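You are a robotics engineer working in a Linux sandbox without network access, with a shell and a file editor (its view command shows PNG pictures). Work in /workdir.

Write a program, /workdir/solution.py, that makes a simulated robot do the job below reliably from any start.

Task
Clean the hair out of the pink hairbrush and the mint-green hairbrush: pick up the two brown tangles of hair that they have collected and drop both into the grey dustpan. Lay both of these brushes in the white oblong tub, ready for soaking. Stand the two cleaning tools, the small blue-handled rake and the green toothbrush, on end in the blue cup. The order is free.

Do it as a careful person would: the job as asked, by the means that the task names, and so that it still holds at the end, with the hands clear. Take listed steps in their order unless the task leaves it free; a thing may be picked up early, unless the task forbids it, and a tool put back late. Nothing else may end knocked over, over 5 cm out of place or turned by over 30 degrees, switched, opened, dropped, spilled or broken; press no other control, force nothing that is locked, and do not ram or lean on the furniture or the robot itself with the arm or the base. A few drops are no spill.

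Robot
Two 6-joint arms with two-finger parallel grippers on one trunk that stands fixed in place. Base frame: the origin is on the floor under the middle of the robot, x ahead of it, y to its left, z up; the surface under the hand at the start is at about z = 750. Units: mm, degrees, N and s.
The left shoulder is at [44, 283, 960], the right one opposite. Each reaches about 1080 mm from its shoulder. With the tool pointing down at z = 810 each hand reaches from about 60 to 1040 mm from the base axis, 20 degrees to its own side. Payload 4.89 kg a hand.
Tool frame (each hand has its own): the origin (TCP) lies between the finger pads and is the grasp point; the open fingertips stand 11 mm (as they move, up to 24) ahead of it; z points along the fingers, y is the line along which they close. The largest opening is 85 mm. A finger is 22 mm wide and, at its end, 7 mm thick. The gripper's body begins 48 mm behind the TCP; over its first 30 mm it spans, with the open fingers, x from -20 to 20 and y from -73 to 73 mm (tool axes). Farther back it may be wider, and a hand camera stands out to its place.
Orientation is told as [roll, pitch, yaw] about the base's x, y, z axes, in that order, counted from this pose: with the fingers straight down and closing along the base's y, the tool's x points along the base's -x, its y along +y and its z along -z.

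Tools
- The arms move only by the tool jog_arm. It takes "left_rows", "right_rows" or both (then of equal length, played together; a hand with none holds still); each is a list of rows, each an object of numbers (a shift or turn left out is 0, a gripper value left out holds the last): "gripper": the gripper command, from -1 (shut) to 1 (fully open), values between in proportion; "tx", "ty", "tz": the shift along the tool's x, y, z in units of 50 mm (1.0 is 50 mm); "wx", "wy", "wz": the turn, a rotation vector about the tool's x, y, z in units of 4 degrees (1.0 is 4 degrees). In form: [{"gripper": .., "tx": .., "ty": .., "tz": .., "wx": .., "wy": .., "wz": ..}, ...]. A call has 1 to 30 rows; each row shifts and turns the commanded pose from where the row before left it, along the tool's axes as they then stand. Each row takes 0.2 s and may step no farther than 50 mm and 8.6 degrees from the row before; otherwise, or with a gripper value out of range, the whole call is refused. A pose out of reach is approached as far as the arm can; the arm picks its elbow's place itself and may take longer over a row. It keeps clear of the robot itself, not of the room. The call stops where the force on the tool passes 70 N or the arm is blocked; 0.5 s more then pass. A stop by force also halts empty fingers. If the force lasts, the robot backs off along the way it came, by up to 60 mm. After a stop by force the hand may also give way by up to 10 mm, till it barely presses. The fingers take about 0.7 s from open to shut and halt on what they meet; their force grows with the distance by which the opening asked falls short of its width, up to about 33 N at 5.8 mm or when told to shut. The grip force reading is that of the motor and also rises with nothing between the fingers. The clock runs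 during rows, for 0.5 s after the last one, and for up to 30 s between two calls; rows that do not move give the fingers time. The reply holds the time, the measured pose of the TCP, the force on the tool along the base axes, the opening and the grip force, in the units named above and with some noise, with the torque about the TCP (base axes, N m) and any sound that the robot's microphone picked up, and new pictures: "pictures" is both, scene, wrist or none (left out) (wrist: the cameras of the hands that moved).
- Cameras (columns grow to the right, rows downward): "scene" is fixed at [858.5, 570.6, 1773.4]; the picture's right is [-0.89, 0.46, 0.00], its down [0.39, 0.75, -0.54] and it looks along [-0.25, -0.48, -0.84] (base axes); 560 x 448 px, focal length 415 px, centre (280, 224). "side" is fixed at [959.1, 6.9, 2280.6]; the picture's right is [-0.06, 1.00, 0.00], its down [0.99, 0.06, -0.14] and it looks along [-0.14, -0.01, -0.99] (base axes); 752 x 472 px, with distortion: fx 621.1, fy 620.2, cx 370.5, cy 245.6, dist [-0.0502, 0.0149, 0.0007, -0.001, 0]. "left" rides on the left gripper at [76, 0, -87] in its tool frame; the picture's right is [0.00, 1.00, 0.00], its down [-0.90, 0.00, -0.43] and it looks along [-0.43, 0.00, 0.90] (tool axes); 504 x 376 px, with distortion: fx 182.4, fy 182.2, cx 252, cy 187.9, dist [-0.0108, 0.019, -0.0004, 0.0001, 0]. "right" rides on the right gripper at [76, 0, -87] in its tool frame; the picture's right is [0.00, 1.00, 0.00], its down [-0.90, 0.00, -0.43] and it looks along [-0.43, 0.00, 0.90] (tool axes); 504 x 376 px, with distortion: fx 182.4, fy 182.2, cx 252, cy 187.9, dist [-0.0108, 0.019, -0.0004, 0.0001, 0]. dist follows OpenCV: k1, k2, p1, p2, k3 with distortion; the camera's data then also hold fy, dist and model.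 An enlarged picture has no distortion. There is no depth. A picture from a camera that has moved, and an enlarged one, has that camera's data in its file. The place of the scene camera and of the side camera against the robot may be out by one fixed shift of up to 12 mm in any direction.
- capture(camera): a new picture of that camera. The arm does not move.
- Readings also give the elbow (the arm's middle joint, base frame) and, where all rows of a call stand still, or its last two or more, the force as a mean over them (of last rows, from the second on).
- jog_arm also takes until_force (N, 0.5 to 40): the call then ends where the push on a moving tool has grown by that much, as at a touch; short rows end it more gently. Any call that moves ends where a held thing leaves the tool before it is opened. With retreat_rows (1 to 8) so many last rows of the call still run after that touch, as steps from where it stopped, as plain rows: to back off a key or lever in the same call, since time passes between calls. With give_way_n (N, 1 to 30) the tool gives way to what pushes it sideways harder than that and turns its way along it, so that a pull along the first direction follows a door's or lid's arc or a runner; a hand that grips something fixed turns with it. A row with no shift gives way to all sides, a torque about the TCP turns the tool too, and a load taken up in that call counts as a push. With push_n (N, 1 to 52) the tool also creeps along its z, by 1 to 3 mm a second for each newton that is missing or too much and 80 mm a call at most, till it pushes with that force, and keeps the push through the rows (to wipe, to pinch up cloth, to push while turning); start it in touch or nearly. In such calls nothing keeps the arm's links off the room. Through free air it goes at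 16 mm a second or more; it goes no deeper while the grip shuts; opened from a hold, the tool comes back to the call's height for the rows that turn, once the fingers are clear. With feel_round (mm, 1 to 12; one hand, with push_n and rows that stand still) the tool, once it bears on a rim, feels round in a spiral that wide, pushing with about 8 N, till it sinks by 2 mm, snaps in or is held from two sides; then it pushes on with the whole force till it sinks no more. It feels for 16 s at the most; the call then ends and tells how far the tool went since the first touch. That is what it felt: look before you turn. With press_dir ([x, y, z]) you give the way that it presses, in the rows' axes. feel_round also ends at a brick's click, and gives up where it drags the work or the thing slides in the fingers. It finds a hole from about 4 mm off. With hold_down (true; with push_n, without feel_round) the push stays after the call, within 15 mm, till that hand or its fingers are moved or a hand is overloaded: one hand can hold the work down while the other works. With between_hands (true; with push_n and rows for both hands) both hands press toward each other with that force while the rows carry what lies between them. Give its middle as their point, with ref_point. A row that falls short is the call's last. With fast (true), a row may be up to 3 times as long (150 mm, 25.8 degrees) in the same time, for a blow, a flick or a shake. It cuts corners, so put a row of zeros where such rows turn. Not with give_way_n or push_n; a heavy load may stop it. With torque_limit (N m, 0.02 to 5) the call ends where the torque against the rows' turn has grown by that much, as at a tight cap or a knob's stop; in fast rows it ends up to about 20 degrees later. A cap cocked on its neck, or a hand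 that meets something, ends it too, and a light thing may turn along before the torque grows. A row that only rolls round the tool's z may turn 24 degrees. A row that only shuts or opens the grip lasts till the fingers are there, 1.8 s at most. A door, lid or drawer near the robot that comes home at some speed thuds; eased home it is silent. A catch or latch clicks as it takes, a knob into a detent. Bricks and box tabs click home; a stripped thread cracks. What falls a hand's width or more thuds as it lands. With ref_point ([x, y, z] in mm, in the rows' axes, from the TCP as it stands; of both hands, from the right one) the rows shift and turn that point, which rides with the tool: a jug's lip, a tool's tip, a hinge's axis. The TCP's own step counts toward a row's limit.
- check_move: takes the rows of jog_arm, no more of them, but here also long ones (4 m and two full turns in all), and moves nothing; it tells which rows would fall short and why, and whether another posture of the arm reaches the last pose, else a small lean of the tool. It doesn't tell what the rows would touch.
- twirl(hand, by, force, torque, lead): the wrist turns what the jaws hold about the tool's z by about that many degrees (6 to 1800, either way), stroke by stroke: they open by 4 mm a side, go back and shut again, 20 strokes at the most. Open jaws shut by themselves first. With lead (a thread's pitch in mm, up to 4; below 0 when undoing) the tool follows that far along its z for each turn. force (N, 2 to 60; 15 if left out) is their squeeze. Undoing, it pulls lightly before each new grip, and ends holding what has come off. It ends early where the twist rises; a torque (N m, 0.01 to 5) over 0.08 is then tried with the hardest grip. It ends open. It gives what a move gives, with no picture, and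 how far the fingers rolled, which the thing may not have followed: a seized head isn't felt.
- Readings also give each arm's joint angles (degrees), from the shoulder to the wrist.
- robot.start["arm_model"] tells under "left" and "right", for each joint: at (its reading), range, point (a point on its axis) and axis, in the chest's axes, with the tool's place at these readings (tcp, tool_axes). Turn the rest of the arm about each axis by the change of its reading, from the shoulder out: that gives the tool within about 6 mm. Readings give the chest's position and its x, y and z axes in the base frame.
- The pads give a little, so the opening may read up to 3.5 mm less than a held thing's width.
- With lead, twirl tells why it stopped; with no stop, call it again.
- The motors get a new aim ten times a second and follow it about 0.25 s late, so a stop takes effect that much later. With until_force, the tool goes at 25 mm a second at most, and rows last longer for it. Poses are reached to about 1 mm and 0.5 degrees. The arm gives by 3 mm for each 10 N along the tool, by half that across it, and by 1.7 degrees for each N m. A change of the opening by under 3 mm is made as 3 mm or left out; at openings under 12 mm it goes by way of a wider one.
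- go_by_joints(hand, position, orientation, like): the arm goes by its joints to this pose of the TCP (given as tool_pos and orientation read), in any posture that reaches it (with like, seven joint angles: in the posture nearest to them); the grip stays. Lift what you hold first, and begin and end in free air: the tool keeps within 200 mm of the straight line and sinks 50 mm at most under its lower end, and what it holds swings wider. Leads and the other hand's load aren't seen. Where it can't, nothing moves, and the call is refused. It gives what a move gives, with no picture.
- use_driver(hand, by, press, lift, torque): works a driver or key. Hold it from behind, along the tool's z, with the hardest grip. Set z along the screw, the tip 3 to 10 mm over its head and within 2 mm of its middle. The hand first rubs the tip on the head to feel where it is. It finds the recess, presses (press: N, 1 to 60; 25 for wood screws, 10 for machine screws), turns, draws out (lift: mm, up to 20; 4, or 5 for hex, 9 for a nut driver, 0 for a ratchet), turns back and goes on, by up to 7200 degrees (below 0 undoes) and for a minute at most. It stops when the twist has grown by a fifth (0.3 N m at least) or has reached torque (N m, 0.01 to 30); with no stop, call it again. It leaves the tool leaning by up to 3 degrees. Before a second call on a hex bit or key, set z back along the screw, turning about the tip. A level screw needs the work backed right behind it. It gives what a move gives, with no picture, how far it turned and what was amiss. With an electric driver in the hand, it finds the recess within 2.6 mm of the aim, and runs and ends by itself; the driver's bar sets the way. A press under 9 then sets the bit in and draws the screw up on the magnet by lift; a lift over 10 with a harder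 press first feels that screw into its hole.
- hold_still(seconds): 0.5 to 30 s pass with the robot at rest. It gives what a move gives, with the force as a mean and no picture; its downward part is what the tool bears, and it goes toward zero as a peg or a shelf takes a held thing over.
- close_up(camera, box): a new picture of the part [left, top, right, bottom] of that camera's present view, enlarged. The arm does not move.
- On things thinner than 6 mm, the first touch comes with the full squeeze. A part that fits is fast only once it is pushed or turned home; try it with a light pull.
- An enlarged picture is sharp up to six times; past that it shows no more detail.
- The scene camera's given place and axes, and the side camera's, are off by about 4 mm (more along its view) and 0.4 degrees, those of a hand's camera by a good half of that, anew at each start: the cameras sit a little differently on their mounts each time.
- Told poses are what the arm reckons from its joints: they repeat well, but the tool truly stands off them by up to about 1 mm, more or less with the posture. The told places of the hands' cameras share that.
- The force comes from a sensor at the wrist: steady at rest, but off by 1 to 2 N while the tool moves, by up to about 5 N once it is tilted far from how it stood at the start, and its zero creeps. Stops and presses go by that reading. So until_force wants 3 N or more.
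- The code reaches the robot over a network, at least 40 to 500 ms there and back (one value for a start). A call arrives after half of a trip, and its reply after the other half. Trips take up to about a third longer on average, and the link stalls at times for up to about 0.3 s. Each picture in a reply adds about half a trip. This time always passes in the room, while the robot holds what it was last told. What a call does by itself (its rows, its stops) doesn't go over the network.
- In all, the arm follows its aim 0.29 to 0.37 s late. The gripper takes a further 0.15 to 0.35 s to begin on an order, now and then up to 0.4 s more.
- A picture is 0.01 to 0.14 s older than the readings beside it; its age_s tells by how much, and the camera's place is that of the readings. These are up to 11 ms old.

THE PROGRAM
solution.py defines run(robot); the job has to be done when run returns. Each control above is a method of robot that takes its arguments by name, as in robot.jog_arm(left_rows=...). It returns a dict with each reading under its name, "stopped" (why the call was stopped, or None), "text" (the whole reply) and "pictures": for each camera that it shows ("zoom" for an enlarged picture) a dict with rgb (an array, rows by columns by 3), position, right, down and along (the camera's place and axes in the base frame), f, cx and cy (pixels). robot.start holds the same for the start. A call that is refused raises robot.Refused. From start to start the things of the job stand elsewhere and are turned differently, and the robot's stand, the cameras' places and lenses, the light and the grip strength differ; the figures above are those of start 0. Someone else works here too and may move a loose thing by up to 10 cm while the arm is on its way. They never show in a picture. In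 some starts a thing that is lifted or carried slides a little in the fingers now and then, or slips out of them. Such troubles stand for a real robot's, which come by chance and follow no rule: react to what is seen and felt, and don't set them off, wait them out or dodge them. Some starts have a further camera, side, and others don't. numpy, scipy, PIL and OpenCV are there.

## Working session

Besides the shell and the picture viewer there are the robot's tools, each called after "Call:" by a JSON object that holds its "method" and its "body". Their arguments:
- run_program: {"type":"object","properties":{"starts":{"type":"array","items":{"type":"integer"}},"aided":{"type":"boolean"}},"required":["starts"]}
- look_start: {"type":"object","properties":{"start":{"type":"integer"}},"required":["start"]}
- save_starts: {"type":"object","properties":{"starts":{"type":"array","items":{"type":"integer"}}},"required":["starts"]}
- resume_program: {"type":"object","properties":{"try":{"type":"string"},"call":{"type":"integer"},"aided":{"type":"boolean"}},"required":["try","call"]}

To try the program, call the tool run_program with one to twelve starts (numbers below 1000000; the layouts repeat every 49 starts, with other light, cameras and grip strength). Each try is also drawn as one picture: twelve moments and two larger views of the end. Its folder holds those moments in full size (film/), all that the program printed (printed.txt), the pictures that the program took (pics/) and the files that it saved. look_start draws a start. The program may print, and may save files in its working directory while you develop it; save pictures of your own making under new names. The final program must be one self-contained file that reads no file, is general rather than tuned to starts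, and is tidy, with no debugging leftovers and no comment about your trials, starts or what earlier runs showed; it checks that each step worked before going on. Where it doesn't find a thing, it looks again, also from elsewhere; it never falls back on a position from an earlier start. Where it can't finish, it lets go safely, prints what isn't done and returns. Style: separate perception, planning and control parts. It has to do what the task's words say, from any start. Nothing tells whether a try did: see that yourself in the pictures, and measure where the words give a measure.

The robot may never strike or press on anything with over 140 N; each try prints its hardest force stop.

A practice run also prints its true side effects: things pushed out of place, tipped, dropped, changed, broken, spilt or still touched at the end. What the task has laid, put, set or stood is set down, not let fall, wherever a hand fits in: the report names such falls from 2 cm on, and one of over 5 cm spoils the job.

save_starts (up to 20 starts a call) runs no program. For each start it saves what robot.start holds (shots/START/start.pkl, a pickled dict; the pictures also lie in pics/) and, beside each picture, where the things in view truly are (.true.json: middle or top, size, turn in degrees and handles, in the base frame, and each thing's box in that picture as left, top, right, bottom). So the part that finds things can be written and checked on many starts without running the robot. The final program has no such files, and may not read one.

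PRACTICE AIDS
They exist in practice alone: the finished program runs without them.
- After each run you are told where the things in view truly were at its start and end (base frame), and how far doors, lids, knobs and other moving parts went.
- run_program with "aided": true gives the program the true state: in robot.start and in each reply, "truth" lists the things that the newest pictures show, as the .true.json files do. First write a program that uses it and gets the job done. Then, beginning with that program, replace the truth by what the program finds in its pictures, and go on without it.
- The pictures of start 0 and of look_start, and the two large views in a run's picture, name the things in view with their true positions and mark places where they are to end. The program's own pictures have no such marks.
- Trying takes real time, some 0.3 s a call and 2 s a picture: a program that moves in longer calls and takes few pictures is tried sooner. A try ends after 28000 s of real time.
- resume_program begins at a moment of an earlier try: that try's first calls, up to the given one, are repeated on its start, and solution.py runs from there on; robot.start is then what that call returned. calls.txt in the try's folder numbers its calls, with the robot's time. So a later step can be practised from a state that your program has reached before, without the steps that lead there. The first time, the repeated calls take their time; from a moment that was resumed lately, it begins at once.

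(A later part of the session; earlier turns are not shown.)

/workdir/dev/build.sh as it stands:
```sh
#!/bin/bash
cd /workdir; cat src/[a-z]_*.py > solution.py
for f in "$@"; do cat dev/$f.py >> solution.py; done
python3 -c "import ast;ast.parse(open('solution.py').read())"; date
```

```bash
cd /workdir && sed -n '291,545p' src/d_control.py
```

```text
    def look_round(self, point, distance, radius):
        """Enlarged views of a place from several sides."""
        return [self.hands.look_closely(way.hand, self.look_from(way), point, radius)
                for way in self.planner.viewpoints(point, distance)]

    def survey(self):
        """Find everything from high up, then look from close by for what is missing or in doubt."""
        views = []
        aside = (0, 60, -60)[sum(self.failures.values()) % 3]
        for hand in sorted(HANDS, key=lambda each: self.hands.tool(each)[2, 3]):
            for pose in sorted(SURVEY_POSES[hand], key=lambda each: gap(each, self.hands.tool(hand))):
                self.travel(hand, moved(pose, (0, aside, 0)), OPEN)
                views.append(self.hands.look_past_fingers(hand))
        scene = self.scene
        self.last_seen.update({name: pose[:3, 3] for name, pose in scene.poses.items()})
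        scene.survey(views)
        for name in VESSELS + RODS:
            if name in self.in_doubt or name not in scene.poses and name not in scene.standing:
                self.search(name, views)
        if TANGLE in self.in_doubt or len(scene.tangles) < TANGLES:
            self.search_tangles()

    def search(self, name, overview):
        """Look for a thing where the overview best suggests it, where it last was, and in the cup."""
        hint = self.scene.poses.pop(name, None)
        if hint is None:
            hint = best_of(locate([view], name) for view in overview).pose
        for place in spread_out([hint[:3, 3], self.last_seen.get(name)]):
            views = self.look_round(place, 260, 230)
            if views and self.scene.find_anyhow(views, name, place):
                return
        if name in TOOLS and CUP in self.scene.poses:
            self.look_into_cup()

    def search_tangles(self):
        scene = self.scene
        seen = spread_out([tangle.point for tangle in scene.loose_tangles()])
        likely = [spot(scene.poses[name], 50, 0, 0) for name in BRUSHES + (DUSTPAN, TUB) if name in scene.poses]
        for index, place in enumerate(spread_out(seen + [self.last_seen.get(TANGLE)] + likely)):
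            if index < len(seen) or len(scene.tangles) < TANGLES:
                scene.find_tangles(self.look_round(place, 200, 170), near=place)

    def look_into_cup(self):
        views = self.look_round(spot(self.scene.poses[CUP], 0, 0, CUP_HEIGHT), 210, 130)
        if not views:
            raise Setback("no way to look into the cup")
        self.refind(CUP, *views)
        self.scene.find_standing(views)

    def refind(self, name, *views):
        if not self.scene.find(views, name, near=self.scene.poses[name]):
            raise Setback(f"the {name} is no longer where it was")

    def need(self, *names):
        for name in names:
            if name not in self.scene.poses:
                raise NoWay(f"the {name} was not found")

    # ---- hair

    def clear_hair(self):
        self.need(DUSTPAN)
        for _ in range(10):
            loose = self.scene.loose_tangles()
            if loose and not any(self.work_on(tangle) for tangle in loose):
                raise NoWay("there is no way to pinch it")
        if TANGLE in self.undone():
            raise NoWay("not both are seen in the dustpan")

    def work_on(self, tangle):
        """Bring a tangle to the dustpan, or its brush within reach of both hands; tell whether there was a way."""
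        brush = tangle.support
        if brush in BRUSHES:
            self.holding, self.way_in = self.press_on(brush, self.planner.hold), None
            tangle = self.scene.hair_on(brush) or tangle
            awkward = np.linalg.norm(tangle.point[:2]) > 820 or not self.planner.pinch(tangle)
            if not self.holding and awkward and self.draw_nearer(brush):
                return True
        taken = self.pinch(tangle)
        self.stop_holding()
        if taken:
            self.drop_in_dustpan()
        return taken

    def stop_holding(self):
        way, self.holding = self.holding, None
        if way:
            self.move(way.hand, [way.above, way.look], step=15)

    def pinch(self, tangle):
        """Take a tangle in the fingers; tell whether there was a way to it."""
        holding = self.holding
        hands, beside = ([other_hand(holding.hand)], [holding.look, holding.touch]) if holding else (HANDS, [])

        def plan(last):
            return self.planner.pinch(tangle, self.failures[TANGLE], [last.hand] if last else hands, last, beside)

        def update(_, view):
            nonlocal tangle
            if tangle.support in BRUSHES and not holding:
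                self.refind(tangle.support, view)
                tangle = self.scene.hair_on(tangle.support) or tangle
            expected, tangle = tangle, self.scene.follow_tangle(view, tangle)
            if tangle is None or expected.support in BRUSHES and np.linalg.norm(tangle.point - expected.point) > 15:
                raise Setback("it is no longer where it was")

        way = self.home_in(plan, update, lambda view: hair_at(view, tangle.point, 8))
        if way is None:
            return False
        self.feel(way.hand, way.touch, 8)
        if self.hands.set_opening(way.hand, 0) > 6:
            self.let_go(way)
            raise Setback("the fingers met more than hair")
        self.load = Load(TANGLE, None, way)
        self.scene.tangles = [each for each in self.scene.tangles if each is not tangle]
        self.withdraw()
        view = self.look(way.hand)
        in_fingers = self.hands.opening(way.hand) > 0.15 or hair_at(view, spot(way.look, 0, 0, fingertip(0)), 12)
        if hair_at(view, tangle.point, 45) and not in_fingers:
            self.hover(way)
            self.let_go(way)
            raise Setback("it stayed behind")
        if tangle.support in BRUSHES and not holding and not self.still_lies(tangle.support, way, view):
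            raise Setback("the brush came up with the hair")
        return True

    def still_lies(self, brush, way, view):
        """Whether a brush has stayed on the table: it is where it was, or it doesn't follow a step aside."""
        if self.scene.is_unmoved(view, brush):
            return True
        aside = self.planner.sidestep(way)
        if aside is None or not self.scene.find([view], brush, self.scene.poses[brush]):
            return False
        self.move(way.hand, [aside.look], step=15)
        return self.scene.is_unmoved(self.look(way.hand), brush)

    def drop_in_dustpan(self):
        hand = self.load.way.hand
        way = self.home_in(functools.partial(self.planner.drop, hand), lambda _, view: self.refind(DUSTPAN, view),
                           lambda view: self.scene.is_unmoved(view, DUSTPAN))
        if way is None:
            raise Setback("no way to the dustpan")
        self.feel(hand, way.touch)
        self.let_go(way)
        self.withdraw()
        before = len(self.scene.tangles)
        self.scene.find_tangles([self.look(hand)], near=way.touch[:3, 3], radius=60)
        if len(self.scene.tangles) <= before:
            raise Setback("it is not seen in the dustpan")

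    # ---- brushes and tools

    def holds_rod(self, hand):
        return self.load is not None and self.load.way.hand == hand and self.load.name != TANGLE

    def put_away(self, name):
        self.need(TUB if name in BRUSHES else CUP)
        for _ in range(7):
            goal = self.planner.goal(name)
            # A brush that came into the tub by a mishap is laid there anew, if the hand can get at it.
            if self.scene.is_home(name) and not (name in self.in_doubt and name in BRUSHES
                                                 and self.planner.grasp(name, goal)):
                return
            self.need(name)
            if not self.planner.grasp(name, goal):
                if not self.planner.is_attainable(name, goal):
                    raise NoWay(f"there is no way to put it in the {goal.vessel}")
                goal = self.planner.relay(name, goal)
            if goal is None:
                if not self.draw_nearer(name):
                    raise NoWay("there is no way to take it")
            elif self.pick_up(name, goal):
                self.put_down(goal)
                self.in_doubt.discard(name)
        raise Setback("it doesn't get to its place")

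    def draw_nearer(self, name):
        """Slide a rod toward the robot under the shut fingertips; tell whether there was a way to."""
        way = self.press_on(name, self.planner.drag)
        if way is None:
            return False
        before = self.scene.poses[name]
        self.scene.place(name, moved(before, way.end[:3, 3] - way.touch[:3, 3]))
        self.withdraw()
        self.hands.set_opening(way.hand, OPEN)
        view = self.look(way.hand)
        self.refind(name, view)
        if gap(self.scene.poses[name], before) < 15:
            raise self.failure_at(way.hand, way.touch, f"the {name} didn't come along")
        if self.scene.hair_on(name):
            self.scene.follow_tangle(view, self.scene.hair_on(name))
        return True

    def pick_up(self, name, goal):
        """Take a rod so that it can be brought to the goal; tell whether there was a way to it."""
        def update(hand, view):
            self.refind(name, view)
            if name == RAKE:
                self.refind(name, self.hands.look_closely(hand, view, spot(self.scene.poses[name], -21, 0, 6), 95))

        way = self.home_in(functools.partial(self.planner.grasp, name, goal), update,
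                           lambda view: self.scene.is_unmoved(view, name))
        if way is None:
            return False
        bare = self.hands.weight(way.hand)
        self.feel(way.hand, way.touch, 6)
        self.hands.set_opening(way.hand, 0)
        self.load = Load(name, inverse(self.hands.tool(way.hand)) @ self.scene.poses.pop(name), way)
        self.way_in = self.planner.lift(self.load)
        self.withdraw()
        if self.hands.weight(way.hand) > bare + 3:
            raise self.failure_at(way.hand, way.touch, "something else came up with it")
        return True

    def put_down(self, goal):
        name, vessel = self.load.name, goal.vessel

        def update(_, view):
            nonlocal goal
            if vessel:
                self.refind(vessel, view)
                goal = self.planner.goal(name)

        way = self.home_in(lambda last: self.planner.lenient_release(self.load, goal, last), update,
                           lambda view: not vessel or self.scene.is_unmoved(view, vessel))
        if way is None:
            raise Setback("no way to put it down")
        self.feel(way.hand, way.touch, 14)
        if vessel == CUP:
            self.leave_in_cup(name, way)
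            return
        laid = self.hands.tool(way.hand) @ self.load.pose
        self.let_go(way)
        self.scene.poses[name] = flat(*laid[:2, 3], yaw_of(laid))
        self.withdraw()
        self.hands.set_opening(way.hand, OPEN)
        self.refind(name, self.look(way.hand))

    def leave_in_cup(self, name, way):
        """Let a tool go in the cup, back out from beside it, and see that it stands there."""
        if not self.scene.is_seen(self.look(way.hand), CUP, self.scene.poses[CUP], 0.5):
            raise Setback("the cup has moved")
        self.let_go(way._replace(opening=OPEN))
        self.scene.standing[name] = None
        back = self.hands.tool(way.hand) @ CUP_RETREAT
        self.way_in = way._replace(above=back, look=back)
        self.withdraw()
        self.look_into_cup()
        if name not in self.scene.standing:
            raise Setback("it is not seen in the cup")


def run(robot):
    undone = Job(robot).run()
    print("Not done: " + ", ".join(undone) if undone else "The job is done.")
```

```bash
cd /workdir && dev/build.sh && wc -l solution.py && grep -n -i -E "truth|pickle|open\(|debug|TODO|start [0-9]|trial|import " solution.py; tail -5 solution.py; awk 'length>120' solution.py | wc -l; md5sum solution.py
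```

```text
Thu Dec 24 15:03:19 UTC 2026
1896 solution.py
9:import copy
10:import functools
11:import itertools
12:from collections import Counter, namedtuple
14:import cv2
15:import numpy as np
16:from scipy.spatial.transform import Rotation, Slerp
1527:    def lower_and_open(self):


def run(robot):
    undone = Job(robot).run()
    print("Not done: " + ", ".join(undone) if undone else "The job is done.")
0
fc5663b4ed8a023a58c0255ae9a5629a  solution.py
```

Call:
{"method": "run_program", "body": {"starts": [493,510]}}

```text
start 493: the program ran to its end; ended at 422 s after 204 calls; force stops 0; side effects: none; picture: runs/031_start493/film.png
truly, at the start (base frame, mm): round hair tangle middle [1070.0, -189.0, 781.0]; dustpan middle [580.0, -62.0, 782.0], turned -90.0 degrees; long hair tangle middle [1054.0, 152.0, 794.0]; pink hairbrush middle [1077.0, -97.0, 764.0], turned -96.0 degrees; soaking tub top [725.0, 326.0, 753.0], turned 177.0 degrees; mint hairbrush middle [1025.0, 139.0, 764.0], turned 35.0 degrees; brush-cleaning rake middle [489.0, 354.0, 757.0], turned -161.0 degrees; plastic cup middle [742.0, -324.0, 800.0], turned 175.0 degrees; old toothbrush middle [475.0, 135.0, 758.0], turned 1.0 degrees; soaking tub middle [725.0, 326.0, 787.0], turned 177.0 degrees
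truly, at the end (base frame, mm): round hair tangle middle [523.0, -105.0, 759.0]; dustpan middle [580.0, -62.0, 782.0], turned -90.0 degrees; long hair tangle middle [635.0, -104.0, 759.0]; pink hairbrush middle [719.0, 290.0, 768.0], turned -2.0 degrees; soaking tub top [725.0, 326.0, 753.0], turned 177.0 degrees; mint hairbrush middle [726.0, 364.0, 768.0], turned -1.0 degrees; brush-cleaning rake middle [752.0, -322.0, 811.0], turned -176.0 degrees; plastic cup middle [742.0, -324.0, 800.0], turned 175.0 degrees; old toothbrush middle [750.0, -325.0, 844.0], turned 0.0 degrees
truly, parts that move: centre table drawer slides from 0 (shut) to 344 (open) mm: 0 at the start, 0 to 0 on the way, 0 at the end; top right table drawer slides from 0 (shut) to 344 (open) mm: 0 at the start, 0 to 0 on the way, 0 at the end; top left table drawer slides from 0 (shut) to 344 (open) mm: 0 at the start, 0 to 0 on the way, 0 at the end
The job is done.

start 510: the program ran to its end; ended at 500 s after 221 calls; force stops 0; side effects: none; picture: runs/031_start510/film.png
truly, at the start (base frame, mm): round hair tangle middle [828.0, -121.0, 781.0]; dustpan middle [413.0, -176.0, 782.0], turned -92.0 degrees; long hair tangle middle [590.0, -115.0, 794.0]; pink hairbrush middle [839.0, -213.0, 764.0], turned 96.0 degrees; soaking tub top [639.0, 321.0, 753.0], turned 105.0 degrees; mint hairbrush middle [586.0, -146.0, 764.0], turned 94.0 degrees; brush-cleaning rake middle [430.0, 279.0, 757.0], turned 176.0 degrees; plastic cup middle [707.0, -398.0, 800.0], turned 140.0 degrees; old toothbrush middle [308.0, 313.0, 758.0], turned 75.0 degrees; soaking tub middle [639.0, 321.0, 787.0], turned 105.0 degrees
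truly, at the end (base frame, mm): round hair tangle middle [373.0, -219.0, 759.0]; dustpan middle [413.0, -176.0, 782.0], turned -92.0 degrees; long hair tangle middle [463.0, -220.0, 759.0]; pink hairbrush middle [609.0, 308.0, 768.0], turned -75.0 degrees; soaking tub top [639.0, 321.0, 753.0], turned 105.0 degrees; mint hairbrush middle [675.0, 331.0, 768.0], turned -75.0 degrees; brush-cleaning rake middle [716.0, -404.0, 811.0], turned 145.0 degrees; plastic cup middle [707.0, -398.0, 800.0], turned 140.0 degrees; old toothbrush middle [725.0, -387.0, 841.0], turned -1.0 degrees; sponge middle [550.0, 650.0, 766.0]
truly, parts that move: top right table drawer slides from 0 (shut) to 344 (open) mm: 0 at the start, 0 to 0 on the way, 0 at the end; spray bottle trigger turns from 0 (shut) to 20 (open) degrees: -0 at the start, -0 to -0 on the way, -0 at the end; middle right table drawer slides from 0 (shut) to 344 (open) mm: 0 at the start, 0 to 0 on the way, 0 at the end; centre table drawer slides from 0 (shut) to 344 (open) mm: 0 at the start, 0 to 0 on the way, 0 at the end
toothbrush: it is not in the fingers
toothbrush: it is not in the fingers
The job is done.
```

Call:
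{"method": "run_program", "body": {"starts": [35,36,37,38,39,40,41,42,43,44,45,46]}}

```text
start 35: the program ran to its end; ended at 444 s after 208 calls; force stops 0; side effects: none; picture: runs/032_start35/film.png
truly, at the start (base frame, mm): round hair tangle middle [830.0, -300.0, 781.0]; dustpan middle [509.0, -48.0, 782.0], turned -95.0 degrees; long hair tangle middle [872.0, 86.0, 794.0]; pink hairbrush middle [837.0, -208.0, 764.0], turned -95.0 degrees; soaking tub top [778.0, 381.0, 753.0], turned 40.0 degrees; mint hairbrush middle [843.0, 96.0, 764.0], turned -8.0 degrees; brush-cleaning rake middle [424.0, 319.0, 757.0], turned -56.0 degrees; plastic cup middle [999.0, -283.0, 800.0], turned -162.0 degrees; old toothbrush middle [572.0, 187.0, 758.0], turned 178.0 degrees
truly, at the end (base frame, mm): round hair tangle middle [559.0, -92.0, 762.0]; dustpan middle [509.0, -48.0, 782.0], turned -95.0 degrees; long hair tangle middle [487.0, -80.0, 759.0]; pink hairbrush middle [752.0, 413.0, 768.0], turned 42.0 degrees; soaking tub top [778.0, 381.0, 753.0], turned 40.0 degrees; mint hairbrush middle [803.0, 354.0, 768.0], turned 39.0 degrees; brush-cleaning rake middle [1015.0, -291.0, 813.0], turned 166.0 degrees; plastic cup middle [1001.0, -286.0, 800.0], turned -157.0 degrees; old toothbrush middle [1003.0, -259.0, 838.0], turned 63.0 degrees
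toothbrush: it is not in the fingers
The job is done.

start 36: the program ran to its end; ended at 390 s after 168 calls; force stops 0; side effects: none; picture: runs/032_start36/film.png
truly, at the start (base frame, mm): round hair tangle middle [1067.0, -140.0, 781.0]; dustpan middle [610.0, -148.0, 782.0], turned 12.0 degrees; long hair tangle middle [916.0, 49.0, 794.0]; pink hairbrush middle [1097.0, -227.0, 764.0], turned 108.0 degrees; soaking tub top [779.0, 354.0, 753.0], turned 101.0 degrees; mint hairbrush middle [940.0, 28.0, 764.0], turned 150.0 degrees; brush-cleaning rake middle [497.0, 190.0, 757.0], turned 71.0 degrees; plastic cup middle [956.0, -380.0, 800.0], turned 112.0 degrees; old toothbrush middle [521.0, 303.0, 758.0], turned -23.0 degrees
truly, at the end (base frame, mm): round hair tangle middle [675.0, -196.0, 759.0]; dustpan middle [610.0, -148.0, 782.0], turned 12.0 degrees; long hair tangle middle [639.0, -82.0, 759.0]; pink hairbrush middle [744.0, 349.0, 768.0], turned 102.0 degrees; soaking tub top [779.0, 354.0, 753.0], turned 101.0 degrees; mint hairbrush middle [813.0, 362.0, 768.0], turned -79.0 degrees; brush-cleaning rake middle [967.0, -382.0, 812.0], turned 169.0 degrees; plastic cup middle [956.0, -380.0, 800.0], turned 112.0 degrees; old toothbrush middle [964.0, -380.0, 844.0], turned -8.0 degrees
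truly, parts that move: top right table drawer slides from 0 (shut) to 344 (open) mm: 0 at the start, 0 to 0 on the way, 0 at the end; centre table drawer slides from 0 (shut) to 344 (open) mm: 0 at the start, 0 to 0 on the way, 0 at the end
The job is done.

start 37: the program ran to its end; ended at 371 s after 167 calls; force stops 0; side effects: none; picture: runs/032_start37/film.png
truly, at the start (base frame, mm): round hair tangle middle [794.0, -171.0, 781.0]; dustpan middle [525.0, -184.0, 782.0], turned -89.0 degrees; long hair tangle middle [835.0, 9.0, 794.0]; pink hairbrush middle [886.0, -162.0, 764.0], turned -176.0 degrees; soaking tub top [822.0, 217.0, 753.0], turned 68.0 degrees; mint hairbrush middle [804.0, 10.0, 764.0], turned 9.0 degrees; brush-cleaning rake middle [636.0, 321.0, 757.0], turned -74.0 degrees; plastic cup middle [987.0, -266.0, 800.0], turned -142.0 degrees; old toothbrush middle [421.0, 351.0, 758.0], turned -47.0 degrees; soaking tub middle [822.0, 217.0, 787.0], turned 68.0 degrees
truly, at the end (base frame, mm): round hair tangle middle [475.0, -222.0, 759.0]; dustpan middle [525.0, -184.0, 782.0], turned -89.0 degrees; long hair tangle middle [573.0, -228.0, 759.0]; pink hairbrush middle [789.0, 227.0, 768.0], turned -114.0 degrees; soaking tub top [822.0, 217.0, 753.0], turned 68.0 degrees; mint hairbrush middle [854.0, 204.0, 768.0], turned 69.0 degrees; brush-cleaning rake middle [997.0, -267.0, 811.0], turned -176.0 degrees; plastic cup middle [987.0, -266.0, 800.0], turned -142.0 degrees; old toothbrush middle [997.0, -285.0, 841.0], turned -28.0 degrees
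truly, parts that move: top right table drawer slides from 0 (shut) to 344 (open) mm: 0 at the start, 0 to 0 on the way, 0 at the end; middle right table drawer slides from 0 (shut) to 344 (open) mm: 0 at the start, 0 to 0 on the way, 0 at the end; centre table drawer slides from 0 (shut) to 344 (open) mm: 0 at the start, 0 to 0 on the way, 0 at the end
The job is done.

start 38: the program ran to its end; ended at 396 s after 197 calls; force stops 0; side effects: none; picture: runs/032_start38/film.png
truly, at the start (base frame, mm): round hair tangle middle [1068.0, -189.0, 781.0]; dustpan middle [510.0, -159.0, 782.0], turned 87.0 degrees; long hair tangle middle [811.0, -23.0, 794.0]; pink hairbrush middle [1014.0, -265.0, 764.0], turned 53.0 degrees; soaking tub top [924.0, 350.0, 753.0], turned -179.0 degrees; mint hairbrush middle [808.0, 9.0, 764.0], turned -74.0 degrees; brush-cleaning rake middle [669.0, 422.0, 757.0], turned -94.0 degrees; plastic cup middle [826.0, -205.0, 800.0], turned -61.0 degrees; old toothbrush middle [478.0, 265.0, 758.0], turned -122.0 degrees
truly, at the end (base frame, mm): round hair tangle middle [474.0, -105.0, 759.0]; dustpan middle [510.0, -159.0, 782.0], turned 87.0 degrees; long hair tangle middle [553.0, -105.0, 759.0]; pink hairbrush middle [925.0, 318.0, 768.0], turned 3.0 degrees; soaking tub top [924.0, 350.0, 753.0], turned -179.0 degrees; mint hairbrush middle [924.0, 388.0, 768.0], turned 1.0 degrees; brush-cleaning rake middle [838.0, -212.0, 813.0], turned 150.0 degrees; plastic cup middle [826.0, -205.0, 800.0], turned -61.0 degrees; old toothbrush middle [835.0, -209.0, 846.0], turned -31.0 degrees
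truly, parts that move: centre table drawer slides from 0 (shut) to 344 (open) mm: 0 at the start, 0 to 0 on the way, 0 at the end; top right table drawer slides from 0 (shut) to 344 (open) mm: 0 at the start, 0 to 0 on the way, 0 at the end; middle right table drawer slides from 0 (shut) to 344 (open) mm: 0 at the start, 0 to 0 on the way, 0 at the end; top left table drawer slides from 0 (shut) to 344 (open) mm: 0 at the start, 0 to 0 on the way, 0 at the end
The job is done.

start 39: the program ran to its end; ended at 555 s after 265 calls; force stops 0; side effects: none; picture: runs/032_start39/film.png
truly, at the start (base frame, mm): round hair tangle middle [901.0, -215.0, 781.0]; dustpan middle [599.0, -147.0, 782.0], turned -117.0 degrees; long hair tangle middle [1008.0, -56.0, 794.0]; pink hairbrush middle [993.0, -203.0, 764.0], turned -174.0 degrees; soaking tub top [728.0, 246.0, 753.0], turned -89.0 degrees; mint hairbrush middle [1034.0, -38.0, 764.0], turned -134.0 degrees; brush-cleaning rake middle [485.0, 212.0, 757.0], turned -33.0 degrees; plastic cup middle [1070.0, -320.0, 800.0], turned -142.0 degrees; old toothbrush middle [503.0, 316.0, 758.0], turned 6.0 degrees; soaking tub middle [728.0, 246.0, 787.0], turned -89.0 degrees
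truly, at the end (base frame, mm): round hair tangle middle [614.0, -202.0, 759.0]; dustpan middle [599.0, -147.0, 782.0], turned -117.0 degrees; long hair tangle middle [539.0, -160.0, 759.0]; pink hairbrush middle [695.0, 245.0, 768.0], turned 92.0 degrees; soaking tub top [728.0, 246.0, 753.0], turned -89.0 degrees; mint hairbrush middle [769.0, 247.0, 768.0], turned -88.0 degrees; brush-cleaning rake middle [1080.0, -321.0, 811.0], turned 173.0 degrees; plastic cup middle [1070.0, -320.0, 800.0], turned -142.0 degrees; old toothbrush middle [1078.0, -321.0, 844.0], turned -3.0 degrees
truly, parts that move: top right table drawer slides from 0 (shut) to 344 (open) mm: 0 at the start, 0 to 0 on the way, 0 at the end; centre table drawer slides from 0 (shut) to 344 (open) mm: 0 at the start, 0 to 0 on the way, 0 at the end
hair tangle: the hand was stopped short
toothbrush: it is not in the fingers
The job is done.

start 40: the program ran to its end; ended at 385 s after 182 calls; force stops 0; side effects: none; picture: runs/032_start40/film.png
truly, at the start (base frame, mm): round hair tangle middle [1000.0, -125.0, 781.0]; dustpan middle [530.0, -12.0, 782.0], turned -90.0 degrees; long hair tangle middle [835.0, 80.0, 794.0]; pink hairbrush middle [1008.0, -217.0, 764.0], turned 94.0 degrees; soaking tub top [804.0, 286.0, 753.0], turned -169.0 degrees; mint hairbrush middle [845.0, 50.0, 764.0], turned 118.0 degrees; brush-cleaning rake middle [403.0, 359.0, 757.0], turned -65.0 degrees; plastic cup middle [836.0, -279.0, 800.0], turned -166.0 degrees; old toothbrush middle [549.0, 295.0, 758.0], turned -145.0 degrees; soaking tub middle [804.0, 286.0, 787.0], turned -169.0 degrees
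truly, at the end (base frame, mm): round hair tangle middle [474.0, -60.0, 759.0]; dustpan middle [530.0, -12.0, 782.0], turned -90.0 degrees; long hair tangle middle [585.0, -45.0, 759.0]; pink hairbrush middle [795.0, 322.0, 768.0], turned -172.0 degrees; soaking tub top [804.0, 286.0, 753.0], turned -169.0 degrees; mint hairbrush middle [812.0, 253.0, 768.0], turned 12.0 degrees; brush-cleaning rake middle [850.0, -279.0, 812.0], turned -179.0 degrees; plastic cup middle [836.0, -279.0, 800.0], turned -166.0 degrees; old toothbrush middle [846.0, -279.0, 846.0], turned -3.0 degrees
truly, parts that move: top right table drawer slides from 0 (shut) to 344 (open) mm: 0 at the start, 0 to 0 on the way, 0 at the end; centre table drawer slides from 0 (shut) to 344 (open) mm: 0 at the start, 0 to 0 on the way, 0 at the end; top left table drawer slides from 0 (shut) to 344 (open) mm: 0 at the start, 0 to 0 on the way, 0 at the end
The job is done.

start 41: the program ran to its end; ended at 428 s after 182 calls; force stops 0; side effects: none; picture: runs/032_start41/film.png
truly, at the start (base frame, mm): round hair tangle middle [788.0, -214.0, 781.0]; dustpan middle [366.0, -126.0, 782.0], turned -1.0 degrees; long hair tangle middle [879.0, -151.0, 794.0]; pink hairbrush middle [747.0, -297.0, 764.0], turned 63.0 degrees; soaking tub top [471.0, 158.0, 753.0], turned -161.0 degrees; mint hairbrush middle [892.0, -119.0, 764.0], turned -102.0 degrees; brush-cleaning rake middle [454.0, 345.0, 757.0], turned -8.0 degrees; plastic cup middle [545.0, -385.0, 800.0], turned 89.0 degrees; old toothbrush middle [270.0, 165.0, 758.0], turned -146.0 degrees; soaking tub middle [471.0, 158.0, 787.0], turned -161.0 degrees
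truly, at the end (base frame, mm): round hair tangle middle [407.0, -161.0, 759.0]; dustpan middle [366.0, -126.0, 782.0], turned -1.0 degrees; long hair tangle middle [401.0, -77.0, 759.0]; pink hairbrush middle [460.0, 194.0, 768.0], turned 18.0 degrees; soaking tub top [471.0, 158.0, 753.0], turned -161.0 degrees; mint hairbrush middle [486.0, 122.0, 768.0], turned 17.0 degrees; brush-cleaning rake middle [552.0, -394.0, 812.0], turned 132.0 degrees; plastic cup middle [545.0, -385.0, 800.0], turned 89.0 degrees; old toothbrush middle [547.0, -394.0, 844.0], turned -59.0 degrees
truly, parts that move: top right table drawer slides from 0 (shut) to 344 (open) mm: 0 at the start, 0 to 0 on the way, 0 at the end; centre table drawer slides from 0 (shut) to 344 (open) mm: 0 at the start, 0 to 0 on the way, 0 at the end; middle right table drawer slides from 0 (shut) to 344 (open) mm: 0 at the start, 0 to 0 on the way, 0 at the end; spray bottle trigger turns from 0 (shut) to 20 (open) degrees: -0 at the start, -0 to -0 on the way, -0 at the end; top left table drawer slides from 0 (shut) to 344 (open) mm: 0 at the start, 0 to 0 on the way, 0 at the end
The job is done.

start 42: the program ran to its end; ended at 417 s after 190 calls; force stops 0; side effects: none; picture: runs/032_start42/film.png
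truly, at the start (base frame, mm): round hair tangle middle [857.0, -242.0, 781.0]; dustpan middle [409.0, -298.0, 782.0], turned 81.0 degrees; long hair tangle middle [682.0, -90.0, 794.0]; pink hairbrush middle [892.0, -156.0, 764.0], turned -113.0 degrees; soaking tub top [744.0, 221.0, 753.0], turned 21.0 degrees; mint hairbrush middle [681.0, -58.0, 764.0], turned -78.0 degrees; brush-cleaning rake middle [496.0, 209.0, 757.0], turned 97.0 degrees; plastic cup middle [650.0, -293.0, 800.0], turned -168.0 degrees; old toothbrush middle [395.0, 83.0, 758.0], turned 0.0 degrees; soaking tub middle [744.0, 221.0, 787.0], turned 21.0 degrees
truly, at the end (base frame, mm): round hair tangle middle [387.0, -253.0, 759.0]; dustpan middle [409.0, -298.0, 782.0], turned 81.0 degrees; long hair tangle middle [481.0, -248.0, 759.0]; pink hairbrush middle [731.0, 258.0, 768.0], turned 22.0 degrees; soaking tub top [744.0, 221.0, 753.0], turned 21.0 degrees; mint hairbrush middle [758.0, 188.0, 768.0], turned 19.0 degrees; brush-cleaning rake middle [658.0, -298.0, 811.0], turned 146.0 degrees; plastic cup middle [650.0, -293.0, 800.0], turned -168.0 degrees; old toothbrush middle [654.0, -300.0, 844.0], turned -45.0 degrees; sponge middle [550.0, 650.0, 766.0]
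truly, parts that move: centre table drawer slides from 0 (shut) to 344 (open) mm: 0 at the start, 0 to 0 on the way, 0 at the end; top right table drawer slides from 0 (shut) to 344 (open) mm: 0 at the start, 0 to 0 on the way, 0 at the end; spray bottle trigger turns from 0 (shut) to 20 (open) degrees: -0 at the start, -0 to -0 on the way, -0 at the end; middle right table drawer slides from 0 (shut) to 344 (open) mm: 0 at the start, 0 to 0 on the way, 0 at the end
hair tangle: it is not in the fingers
The job is done.

start 43: the program ran to its end; ended at 482 s after 224 calls; force stops 0; side effects: none; picture: runs/032_start43/film.png
truly, at the start (base frame, mm): round hair tangle middle [947.0, -229.0, 781.0]; dustpan middle [620.0, 91.0, 782.0], turned 94.0 degrees; long hair tangle middle [958.0, 49.0, 794.0]; pink hairbrush middle [922.0, -140.0, 764.0], turned -75.0 degrees; soaking tub top [997.0, 248.0, 753.0], turned 79.0 degrees; mint hairbrush middle [926.0, 52.0, 764.0], turned 6.0 degrees; brush-cleaning rake middle [816.0, 201.0, 757.0], turned -59.0 degrees; plastic cup middle [1040.0, -258.0, 800.0], turned 27.0 degrees; old toothbrush middle [620.0, 468.0, 758.0], turned -24.0 degrees
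truly, at the end (base frame, mm): round hair tangle middle [573.0, 137.0, 760.0]; dustpan middle [620.0, 91.0, 782.0], turned 94.0 degrees; long hair tangle middle [646.0, 119.0, 759.0]; pink hairbrush middle [1000.0, 249.0, 769.0], turned 82.0 degrees; soaking tub top [997.0, 248.0, 753.0], turned 79.0 degrees; mint hairbrush middle [1044.0, 240.0, 768.0], turned 79.0 degrees; brush-cleaning rake middle [1051.0, -259.0, 812.0], turned 179.0 degrees; plastic cup middle [1040.0, -258.0, 800.0], turned 27.0 degrees; old toothbrush middle [1047.0, -261.0, 844.0], turned -3.0 degrees
truly, parts that move: top right table drawer slides from 0 (shut) to 344 (open) mm: 0 at the start, 0 to 0 on the way, 0 at the end; centre table drawer slides from 0 (shut) to 344 (open) mm: 0 at the start, 0 to 0 on the way, 0 at the end; middle right table drawer slides from 0 (shut) to 344 (open) mm: 0 at the start, 0 to 0 on the way, 0 at the end
toothbrush: it is not in the fingers
The job is done.

start 44: the program ran to its end; ended at 687 s after 285 calls; force stops 0; side effects: none; picture: runs/032_start44/film.png
truly, at the start (base frame, mm): round hair tangle middle [1097.0, -57.0, 781.0]; dustpan middle [573.0, -46.0, 782.0], turned -12.0 degrees; long hair tangle middle [973.0, 57.0, 794.0]; pink hairbrush middle [1030.0, -121.0, 764.0], turned 42.0 degrees; soaking tub top [803.0, 354.0, 753.0], turned -161.0 degrees; mint hairbrush middle [952.0, 79.0, 764.0], turned -35.0 degrees; brush-cleaning rake middle [510.0, 216.0, 757.0], turned 96.0 degrees; plastic cup middle [826.0, -129.0, 800.0], turned 112.0 degrees; old toothbrush middle [473.0, 402.0, 758.0], turned 154.0 degrees
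truly, at the end (base frame, mm): round hair tangle middle [607.0, -20.0, 759.0]; dustpan middle [573.0, -46.0, 782.0], turned -12.0 degrees; long hair tangle middle [606.0, -100.0, 759.0]; pink hairbrush middle [817.0, 318.0, 768.0], turned 17.0 degrees; soaking tub top [803.0, 354.0, 753.0], turned -161.0 degrees; mint hairbrush middle [791.0, 386.0, 768.0], turned 16.0 degrees; brush-cleaning rake middle [836.0, -135.0, 812.0], turned 148.0 degrees; plastic cup middle [826.0, -129.0, 800.0], turned 112.0 degrees; old toothbrush middle [832.0, -135.0, 844.0], turned -24.0 degrees
truly, parts that move: top right table drawer slides from 0 (shut) to 344 (open) mm: 0 at the start, 0 to 0 on the way, 0 at the end; centre table drawer slides from 0 (shut) to 344 (open) mm: 0 at the start, 0 to 0 on the way, 0 at the end
hair tangle: the fingers met more than hair
toothbrush: it is not in the fingers
toothbrush: it is not in the fingers
The job is done.

start 45: the program ran to its end; ended at 368 s after 162 calls; force stops 0; side effects: none; picture: runs/032_start45/film.png
truly, at the start (base frame, mm): round hair tangle middle [1056.0, 36.0, 781.0]; dustpan middle [495.0, -130.0, 782.0], turned -92.0 degrees; long hair tangle middle [788.0, 152.0, 794.0]; pink hairbrush middle [1016.0, -47.0, 764.0], turned 64.0 degrees; soaking tub top [528.0, 241.0, 753.0], turned 171.0 degrees; mint hairbrush middle [814.0, 133.0, 764.0], turned 154.0 degrees; brush-cleaning rake middle [600.0, 490.0, 757.0], turned 64.0 degrees; plastic cup middle [816.0, -180.0, 800.0], turned -131.0 degrees; old toothbrush middle [498.0, 462.0, 758.0], turned -94.0 degrees; soaking tub middle [528.0, 241.0, 787.0], turned 171.0 degrees
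truly, at the end (base frame, mm): round hair tangle middle [461.0, -170.0, 759.0]; dustpan middle [495.0, -130.0, 782.0], turned -92.0 degrees; long hair tangle middle [529.0, -172.0, 759.0]; pink hairbrush middle [539.0, 276.0, 768.0], turned -11.0 degrees; soaking tub top [528.0, 241.0, 753.0], turned 170.0 degrees; mint hairbrush middle [524.0, 208.0, 768.0], turned -8.0 degrees; brush-cleaning rake middle [825.0, -184.0, 811.0], turned 154.0 degrees; plastic cup middle [816.0, -180.0, 800.0], turned -131.0 degrees; old toothbrush middle [822.0, -186.0, 844.0], turned -34.0 degrees
truly, parts that move: top right table drawer slides from 0 (shut) to 344 (open) mm: 0 at the start, 0 to 0 on the way, 0 at the end
The job is done.

start 46: the program ran to its end; ended at 614 s after 303 calls; force stops 0; side effects: none; picture: runs/032_start46/film.png
truly, at the start (base frame, mm): round hair tangle middle [1134.0, -65.0, 780.0]; dustpan middle [583.0, -1.0, 782.0], turned -85.0 degrees; long hair tangle middle [830.0, 178.0, 794.0]; pink hairbrush middle [1043.0, -111.0, 764.0], turned 25.0 degrees; soaking tub top [703.0, 473.0, 753.0], turned 11.0 degrees; mint hairbrush middle [846.0, 150.0, 764.0], turned 130.0 degrees; brush-cleaning rake middle [480.0, 386.0, 757.0], turned -161.0 degrees; plastic cup middle [778.0, -267.0, 800.0], turned 100.0 degrees; old toothbrush middle [519.0, 235.0, 758.0], turned 7.0 degrees; soaking tub middle [703.0, 473.0, 787.0], turned 11.0 degrees
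truly, at the end (base frame, mm): round hair tangle middle [1134.0, -65.0, 780.0]; dustpan middle [583.0, -1.0, 782.0], turned -85.0 degrees; long hair tangle middle [626.0, -51.0, 759.0]; pink hairbrush middle [1043.0, -111.0, 764.0], turned 25.0 degrees; soaking tub top [703.0, 473.0, 753.0], turned 11.0 degrees; mint hairbrush middle [695.0, 514.0, 768.0], turned 14.0 degrees; brush-cleaning rake middle [786.0, -275.0, 812.0], turned 141.0 degrees; plastic cup middle [778.0, -267.0, 800.0], turned 100.0 degrees; old toothbrush middle [785.0, -273.0, 845.0], turned -43.0 degrees
truly, parts that move: centre table drawer slides from 0 (shut) to 344 (open) mm: 0 at the start, 0 to 0 on the way, 0 at the end
hair tangle: there is no way to pinch it
hair tangle: there is no way to pinch it
hair tangle: there is no way to pinch it
hair tangle: there is no way to pinch it
hair tangle: there is no way to pinch it
hair tangle: there is no way to pinch it
hair tangle: there is no way to pinch it
hair tangle: there is no way to pinch it
hair tangle: there is no way to pinch it
hair tangle: there is no way to pinch it
Not done: hair tangle, pink hairbrush
```

View /workdir/runs/032_start46/film.png

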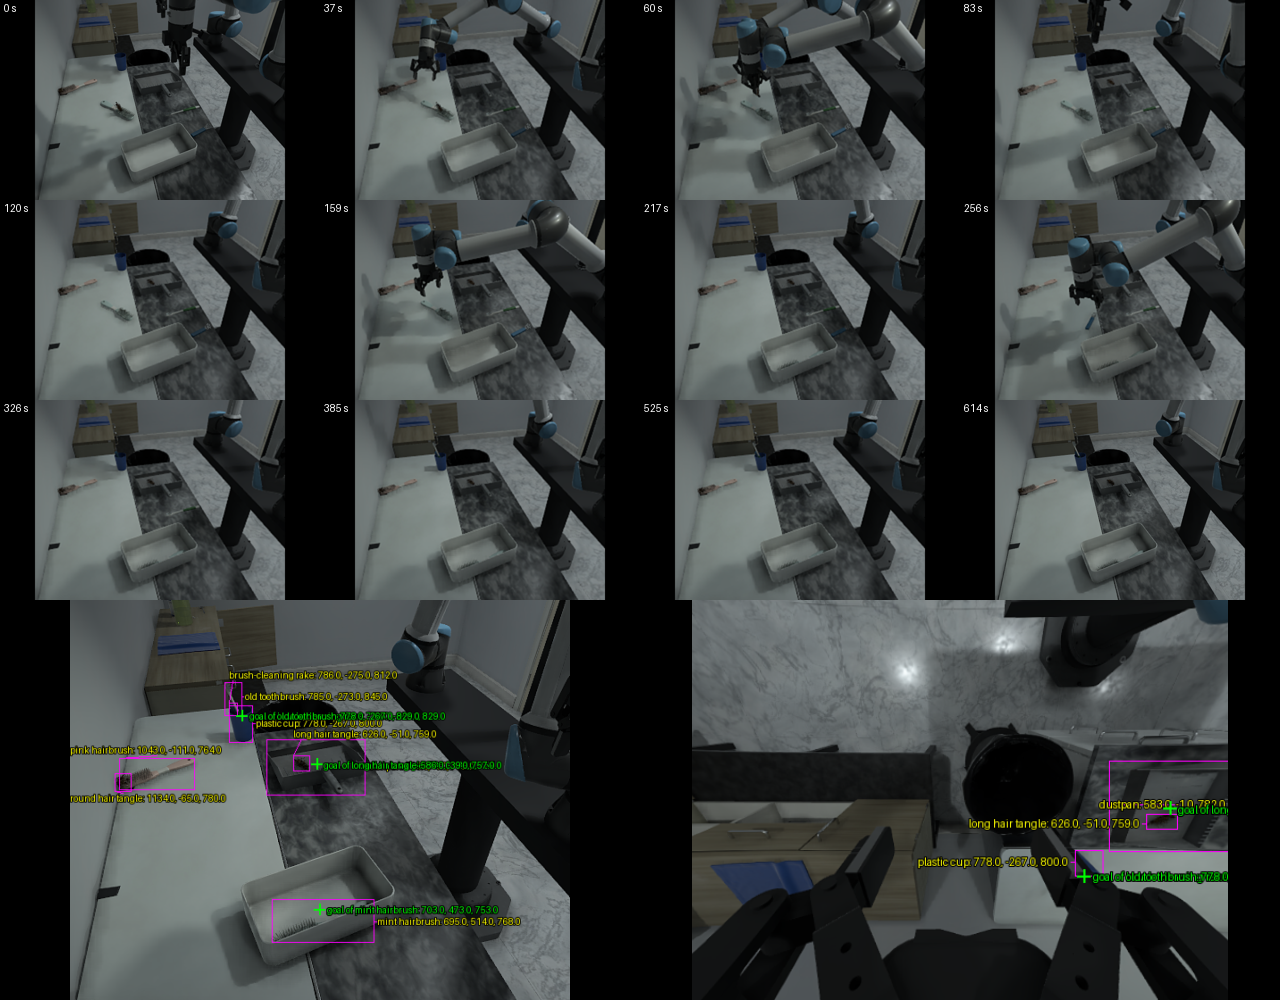

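```bash
cd /workdir && ls runs/032_start46 runs/032_start46/pics | head -40; cat dev/tail.py; cat dev/t_plan.py; ls dev
```

```text
runs/032_start46:
calls.txt
film
film.png
pics
printed.txt
solution.py

runs/032_start46/pics:
000_left.json
000_left.png
000_right.json
000_right.png
000_scene.json
000_scene.png
000_side.json
000_side.png
002_zoom.json
002_zoom.png
004_zoom.json
004_zoom.png
007_zoom.json
007_zoom.png
009_zoom.json
009_zoom.png
013_right.json
013_right.png
016_right.json
016_right.png
018_right.json
018_right.png
024_left.json
024_left.png
026_left.json
026_left.png
031_left.json
031_left.png
037_left.json
037_left.png
039_left.json


# ---------------- development harness ----------------
import pickle, time, sys, traceback
_N={PINK:PINK,MINT:MINT,RAKE:'brush-cleaning rake',TOOTHBRUSH:'old toothbrush',TUB:'soaking tub',DUSTPAN:'dustpan',CUP:'plastic cup'}
_L=[];_S=[];_T={};_J=[None];_t0=time.time()
def _log(*a):
    j=_J[0]; _L.append('%6.1f %4.0f '%(j.hands.reading['t'] if j else 0,time.time()-_t0)+' '.join(str(x) for x in a))
_print=print
def print(*a): _log('PRINT',*a); _print(str(a[0])[:160])
def _stack(): return '/'.join(f.name for f in traceback.extract_stack() if f.name in('survey','pinch','drop_in_dustpan','draw_nearer','pick_up','put_down','leave_in_cup','let_go_safely','home_in','park','feel','withdraw','hover','search','press_on','stop_holding','search_tangles','look_into_cup'))
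def _short(t): return (t.get('centre',t.get('top')),t.get('yaw'),t.get('tilt'))
class _Spy:
    def __init__(s,r): s._r=r; s.start=r.start; s.Refused=r.Refused; s.n=0
    def __getattr__(s,name):
        def call(**kw):
            r=getattr(s._r,name)(**kw); s.n+=1; j=_J[0]
            if name in('capture','close_up'):
                p=dict(list(r['pictures'].values())[0]);h=kw['camera']
                p.update(cam=h,truth=r.get('truth'),tag=_stack(),call=s.n,load=(j.load.way.hand,j.load.name,j.load.pose) if j.load else None,poses=dict(j.scene.poses),counter=j.scene.counter)
                if h in HANDS: p.update(tool=j.hands.tool(h),opening=j.hands.opening(h))
                p['rgb']=np.asarray(p['rgb'],np.uint8); _S.append(p)
                _log('#%d'%s.n,name,h,p['tag'],'shot',len(_S)-1)
                for t in r.get('truth') or []:
                    o=_T.get(t['name'])
                    if 'top' in t and o: t=dict(t,centre=t['top'][:2]+[787.])
                    if o and np.abs(np.subtract(_short(o)[0],_short(t)[0]))[:2 if 'tub' in t['name'] else 3].max()>2: _log('      TRUTH',t['name'],_short(t))
                    _T[t['name']]=t
            else:
                h='left' if 'left_rows' in kw else 'right'; rows=kw.get(h+'_rows',[])
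                _log('#%d'%s.n,name[:3],h[0],len(rows),_stack(),r[h+'_tool_pos'],[round(x) for x in r[h+'_orientation']],'w',r[h+'_gripper_width'],'F',r[h+'_wrist_force'],r['stopped'] or '',*[(k,v) for k,v in r.items() if 'sound' in k or 'heard' in k or 'micro' in k])
            return r
        return call
def _err(name,pose):
    t=_T.get(_N[name])
    if not t: return ''
    c=_short(t)[0]; d=inverse(flat(c[0],c[1],0 if name==CUP else t['yaw']+180*(name==TOOTHBRUSH)))@pose; per={TUB:180,CUP:1e-9}.get(name,360)
    return 'err %.1f %.1f %.1f'%(d[0,3],d[1,3],(yaw_of(d)+per/2)%per-per/2)
_locate=locate
def locate(views,name,*a,**k):
    f=_locate(views,name,*a,**k); pose,score=f
    if sys._getframe(1).f_code.co_name!='is_unmoved': _log('      locate',name,pose[:3,3].round(),round(yaw_of(pose)),'score %.2f'%score,_err(name,pose))
    return f
_lp=locate_propped
def locate_propped(views,name,*a,**k):
    f=_lp(views,name,*a,**k); pose,score=f; _log('      propped',name,pose[:3,3].round(),round(yaw_of(pose)),'pitch %d'%np.degrees(np.arcsin(-pose[2,0])),'score %.2f'%score,_err(name,pose)); return f
_fih=slid_pose
def slid_pose(view,name,tool,held,*a):
    pose=_fih(view,name,tool,held,*a)
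    if pose is None: return pose
    d=inverse(held)@pose; t=_T.get(_N[name])
    e='' if not t else 'tilt true %d fit %d'%(t['tilt'],np.degrees(np.arccos((tool@pose)[2,2])))
    _log('      SLID',name,d[:3,3].round(1),'pitch %.1f'%np.degrees(np.arctan2(d[0,2],d[0,0])),e); return pose
_ft=Scene.find_tangles
def _ft2(s,*a,**k):
    f=_ft(s,*a,**k); _log('      tangles',[(t.point.round().astype(int).tolist(),*t[1:]) for t in f],'true',[np.int_(_T[n]['centre']).tolist() for n in _T if 'tangle' in n]); return f
Scene.find_tangles=_ft2
_ji=Job.__init__
def _ji2(s,r): _ji(s,r); _J[0]=s; _log('camera',{h:e.round(1).tolist() for h,e in s.hands.camera_errors.items()})
Job.__init__=_ji2
_run=run
def run(robot):
    try: _run(_Spy(robot))
    except BaseException: _log(traceback.format_exc()); raise
    finally:
        open('log.txt','w').write('\n'.join(_L)+'\n'); pickle.dump(_S,open('shots.pkl','wb'))
_sl=Scene.is_unmoved
def _sl2(s,v,n):
    r=_sl(s,v,n)
    if not r: _log('      MOVED',n)
    return r
Scene.is_unmoved=_sl2
_fs=Scene.find_standing
def _fs2(s,v):
    _fs(s,v); _log('      standing',{n:round(yaw_of(p)) for n,p in s.standing.items()})
Scene.find_standing=_fs2
from common import *
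import time,sys
m=src('a','b','c')
def scene_of(s):
    st,tr=load(s); sc=m.Scene()
    for n,k in NAMES.items():
        c=tr[k].get('centre',tr[k].get('top')); sc.poses[n]=m.flat(c[0],c[1],tr[k]['yaw']+180*(n=='toothbrush'))
    sc.counter,score=m.locate_counter([m.View(st['pictures'][c]) for c in('left','right','side') if c in st['pictures']])
    sc.tangles=[m.Tangle(np.array(tr['round hair tangle']['centre']),m.PINK),m.Tangle(np.array(tr['long hair tangle']['centre']),m.MINT)]
    return st,sc
def d(w): return 'None' if w is None else '%s t%d c%d'%(w.hand[0],np.degrees(np.arccos(-w.touch[2,2].clip(-1,1))).round(),w.cost)
def hair(P,sc,o):
    for t in sc.tangles:
        h=P.hold(t.support); w=P.pinch(t,0,*([[m.other_hand(h.hand)],None,[h.touch]] if h else []))
        x=t.support[:4]+' %4d %4d '%tuple(t.point[:2])+d(w)+(' hold '+d(h) if w else ' DRAG '+d(P.drag(t.support)))
        if h:
            if P.path(w.hand,m.PARKED[w.hand],w.look,85,None,h.touch) is None: x+=' NOPATH1'
            if P.path(h.hand,h.look,m.PARKED[h.hand],85,None,w.look) is None: x+=' NOPATH2'
        o.append(x)
def lifted(P,sc,n,held,w):
    u=P.lift(m.Load(n,held,w)); a,b=[sc.inset((q@held)[:3,3]) for q in (w.touch,u.look)]
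    return u,(' L%d:%d>%d '%(m.gap(u.look,w.look).round(),a,b) if min(a,b)<150 or m.gap(u.look,w.look)>1 else '')
def rods(P,sc,o):
    sc.tangles=[]
    for n in m.RODS:
        g=P.goal(n); w=P.grasp(n,g); x=n[:4]+' '
        if not w:
            r=P.relay(n,g)
            if r:
                w=P.grasp(n,r); x+='relay '+d(w)+' '; held=m.inverse(w.touch)@sc.poses.pop(n); rel=P.release(m.Load(n,held,w),r)
                w,xx=lifted(P,sc,n,held,w); x+=xx
                if P.path(w.hand,w.look,rel.look,20,m.carry(held,m.skin(n)),m.PARKED[m.other_hand(w.hand)]) is None: x+=' NOPATH'
                sc.poses[n]=m.moved(r.poses[0],-2*m.UP); w=P.grasp(n,g)
            else: x+='DRAG '+d(P.drag(n))+' '
        if w:
            held=m.inverse(w.touch)@sc.poses[n]; rel=P.release(m.Load(n,held,w),g); x+=d(w)+'>'+d(rel)[2:]
            del sc.poses[n]
            w,xx=lifted(P,sc,n,held,w); x+=xx
            if P.path(w.hand,w.look,rel.look,20,m.carry(held,m.skin(n)),m.PARKED[m.other_hand(w.hand)]) is None: x+=' NOPATH'
            if n in m.BRUSHES: q=rel.touch@held; sc.poses[n]=m.flat(*q[:2,3],m.yaw_of(q))
            else: q=rel.touch@held; sc.standing[n]=sc.poses["cup"]@m.turn("z",m.yaw_of(q)-m.yaw_of(sc.poses["cup"]))@m.turn("z",180)@m.shift(-17,0,7)@m.turn("y",116)@m.shift(-61,0,-6); x+=" y%d z%d"%(m.yaw_of(q),q[2,3])
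        else: del sc.poses[n]
        o.append(x)
if __name__=='__main__':
  for s in map(int,sys.argv[2:]) if sys.argv[2:] else range(35):
    st,sc=scene_of(s); P=m.Planner(st,sc); o=[]; t0=time.time()
    if 'h' in sys.argv[1]: hair(P,sc,o)
    if 'r' in sys.argv[1]: rods(P,sc,o)
    print(s,' | '.join(o),'%.0fs'%(time.time()-t0),flush=True)
build.sh
common.py
draw.py
e1.py
e10.py
e11.py
e2.py
e3.py
e4.py
e5.py
e6.py
e7.py
e8.py
e9.py
ed.py
exp1.py
exp2.py
keys.py
layouts.py
lg.sh
lib0.py
lint.py
mk_hand.py
mkexp.py
sab.py
sab2.py
sab3.py
sh.py
t2.py
t3.py
t_111.py
t_berth.py
t_cal.py
t_cal0.py
t_cal2.py
t_case.py
t_case2.py
t_conf.py
t_counter.py
t_cup.py
t_dbg.py
t_hair.py
t_hand.py
t_inhand.py
t_mask.py
t_noway.py
t_pinch.py
t_plan.py
t_prof.py
t_reach.py
t_slide.py
t_slide10.py
t_slide2.py
t_slide3.py
t_slide4.py
t_slide5.py
t_slide6.py
t_slide7.py
t_slide8.py
t_slide9.py
t_slips.py
t_still.py
t_stress.py
t_survey.py
t_tubreach.py
tail.py
```

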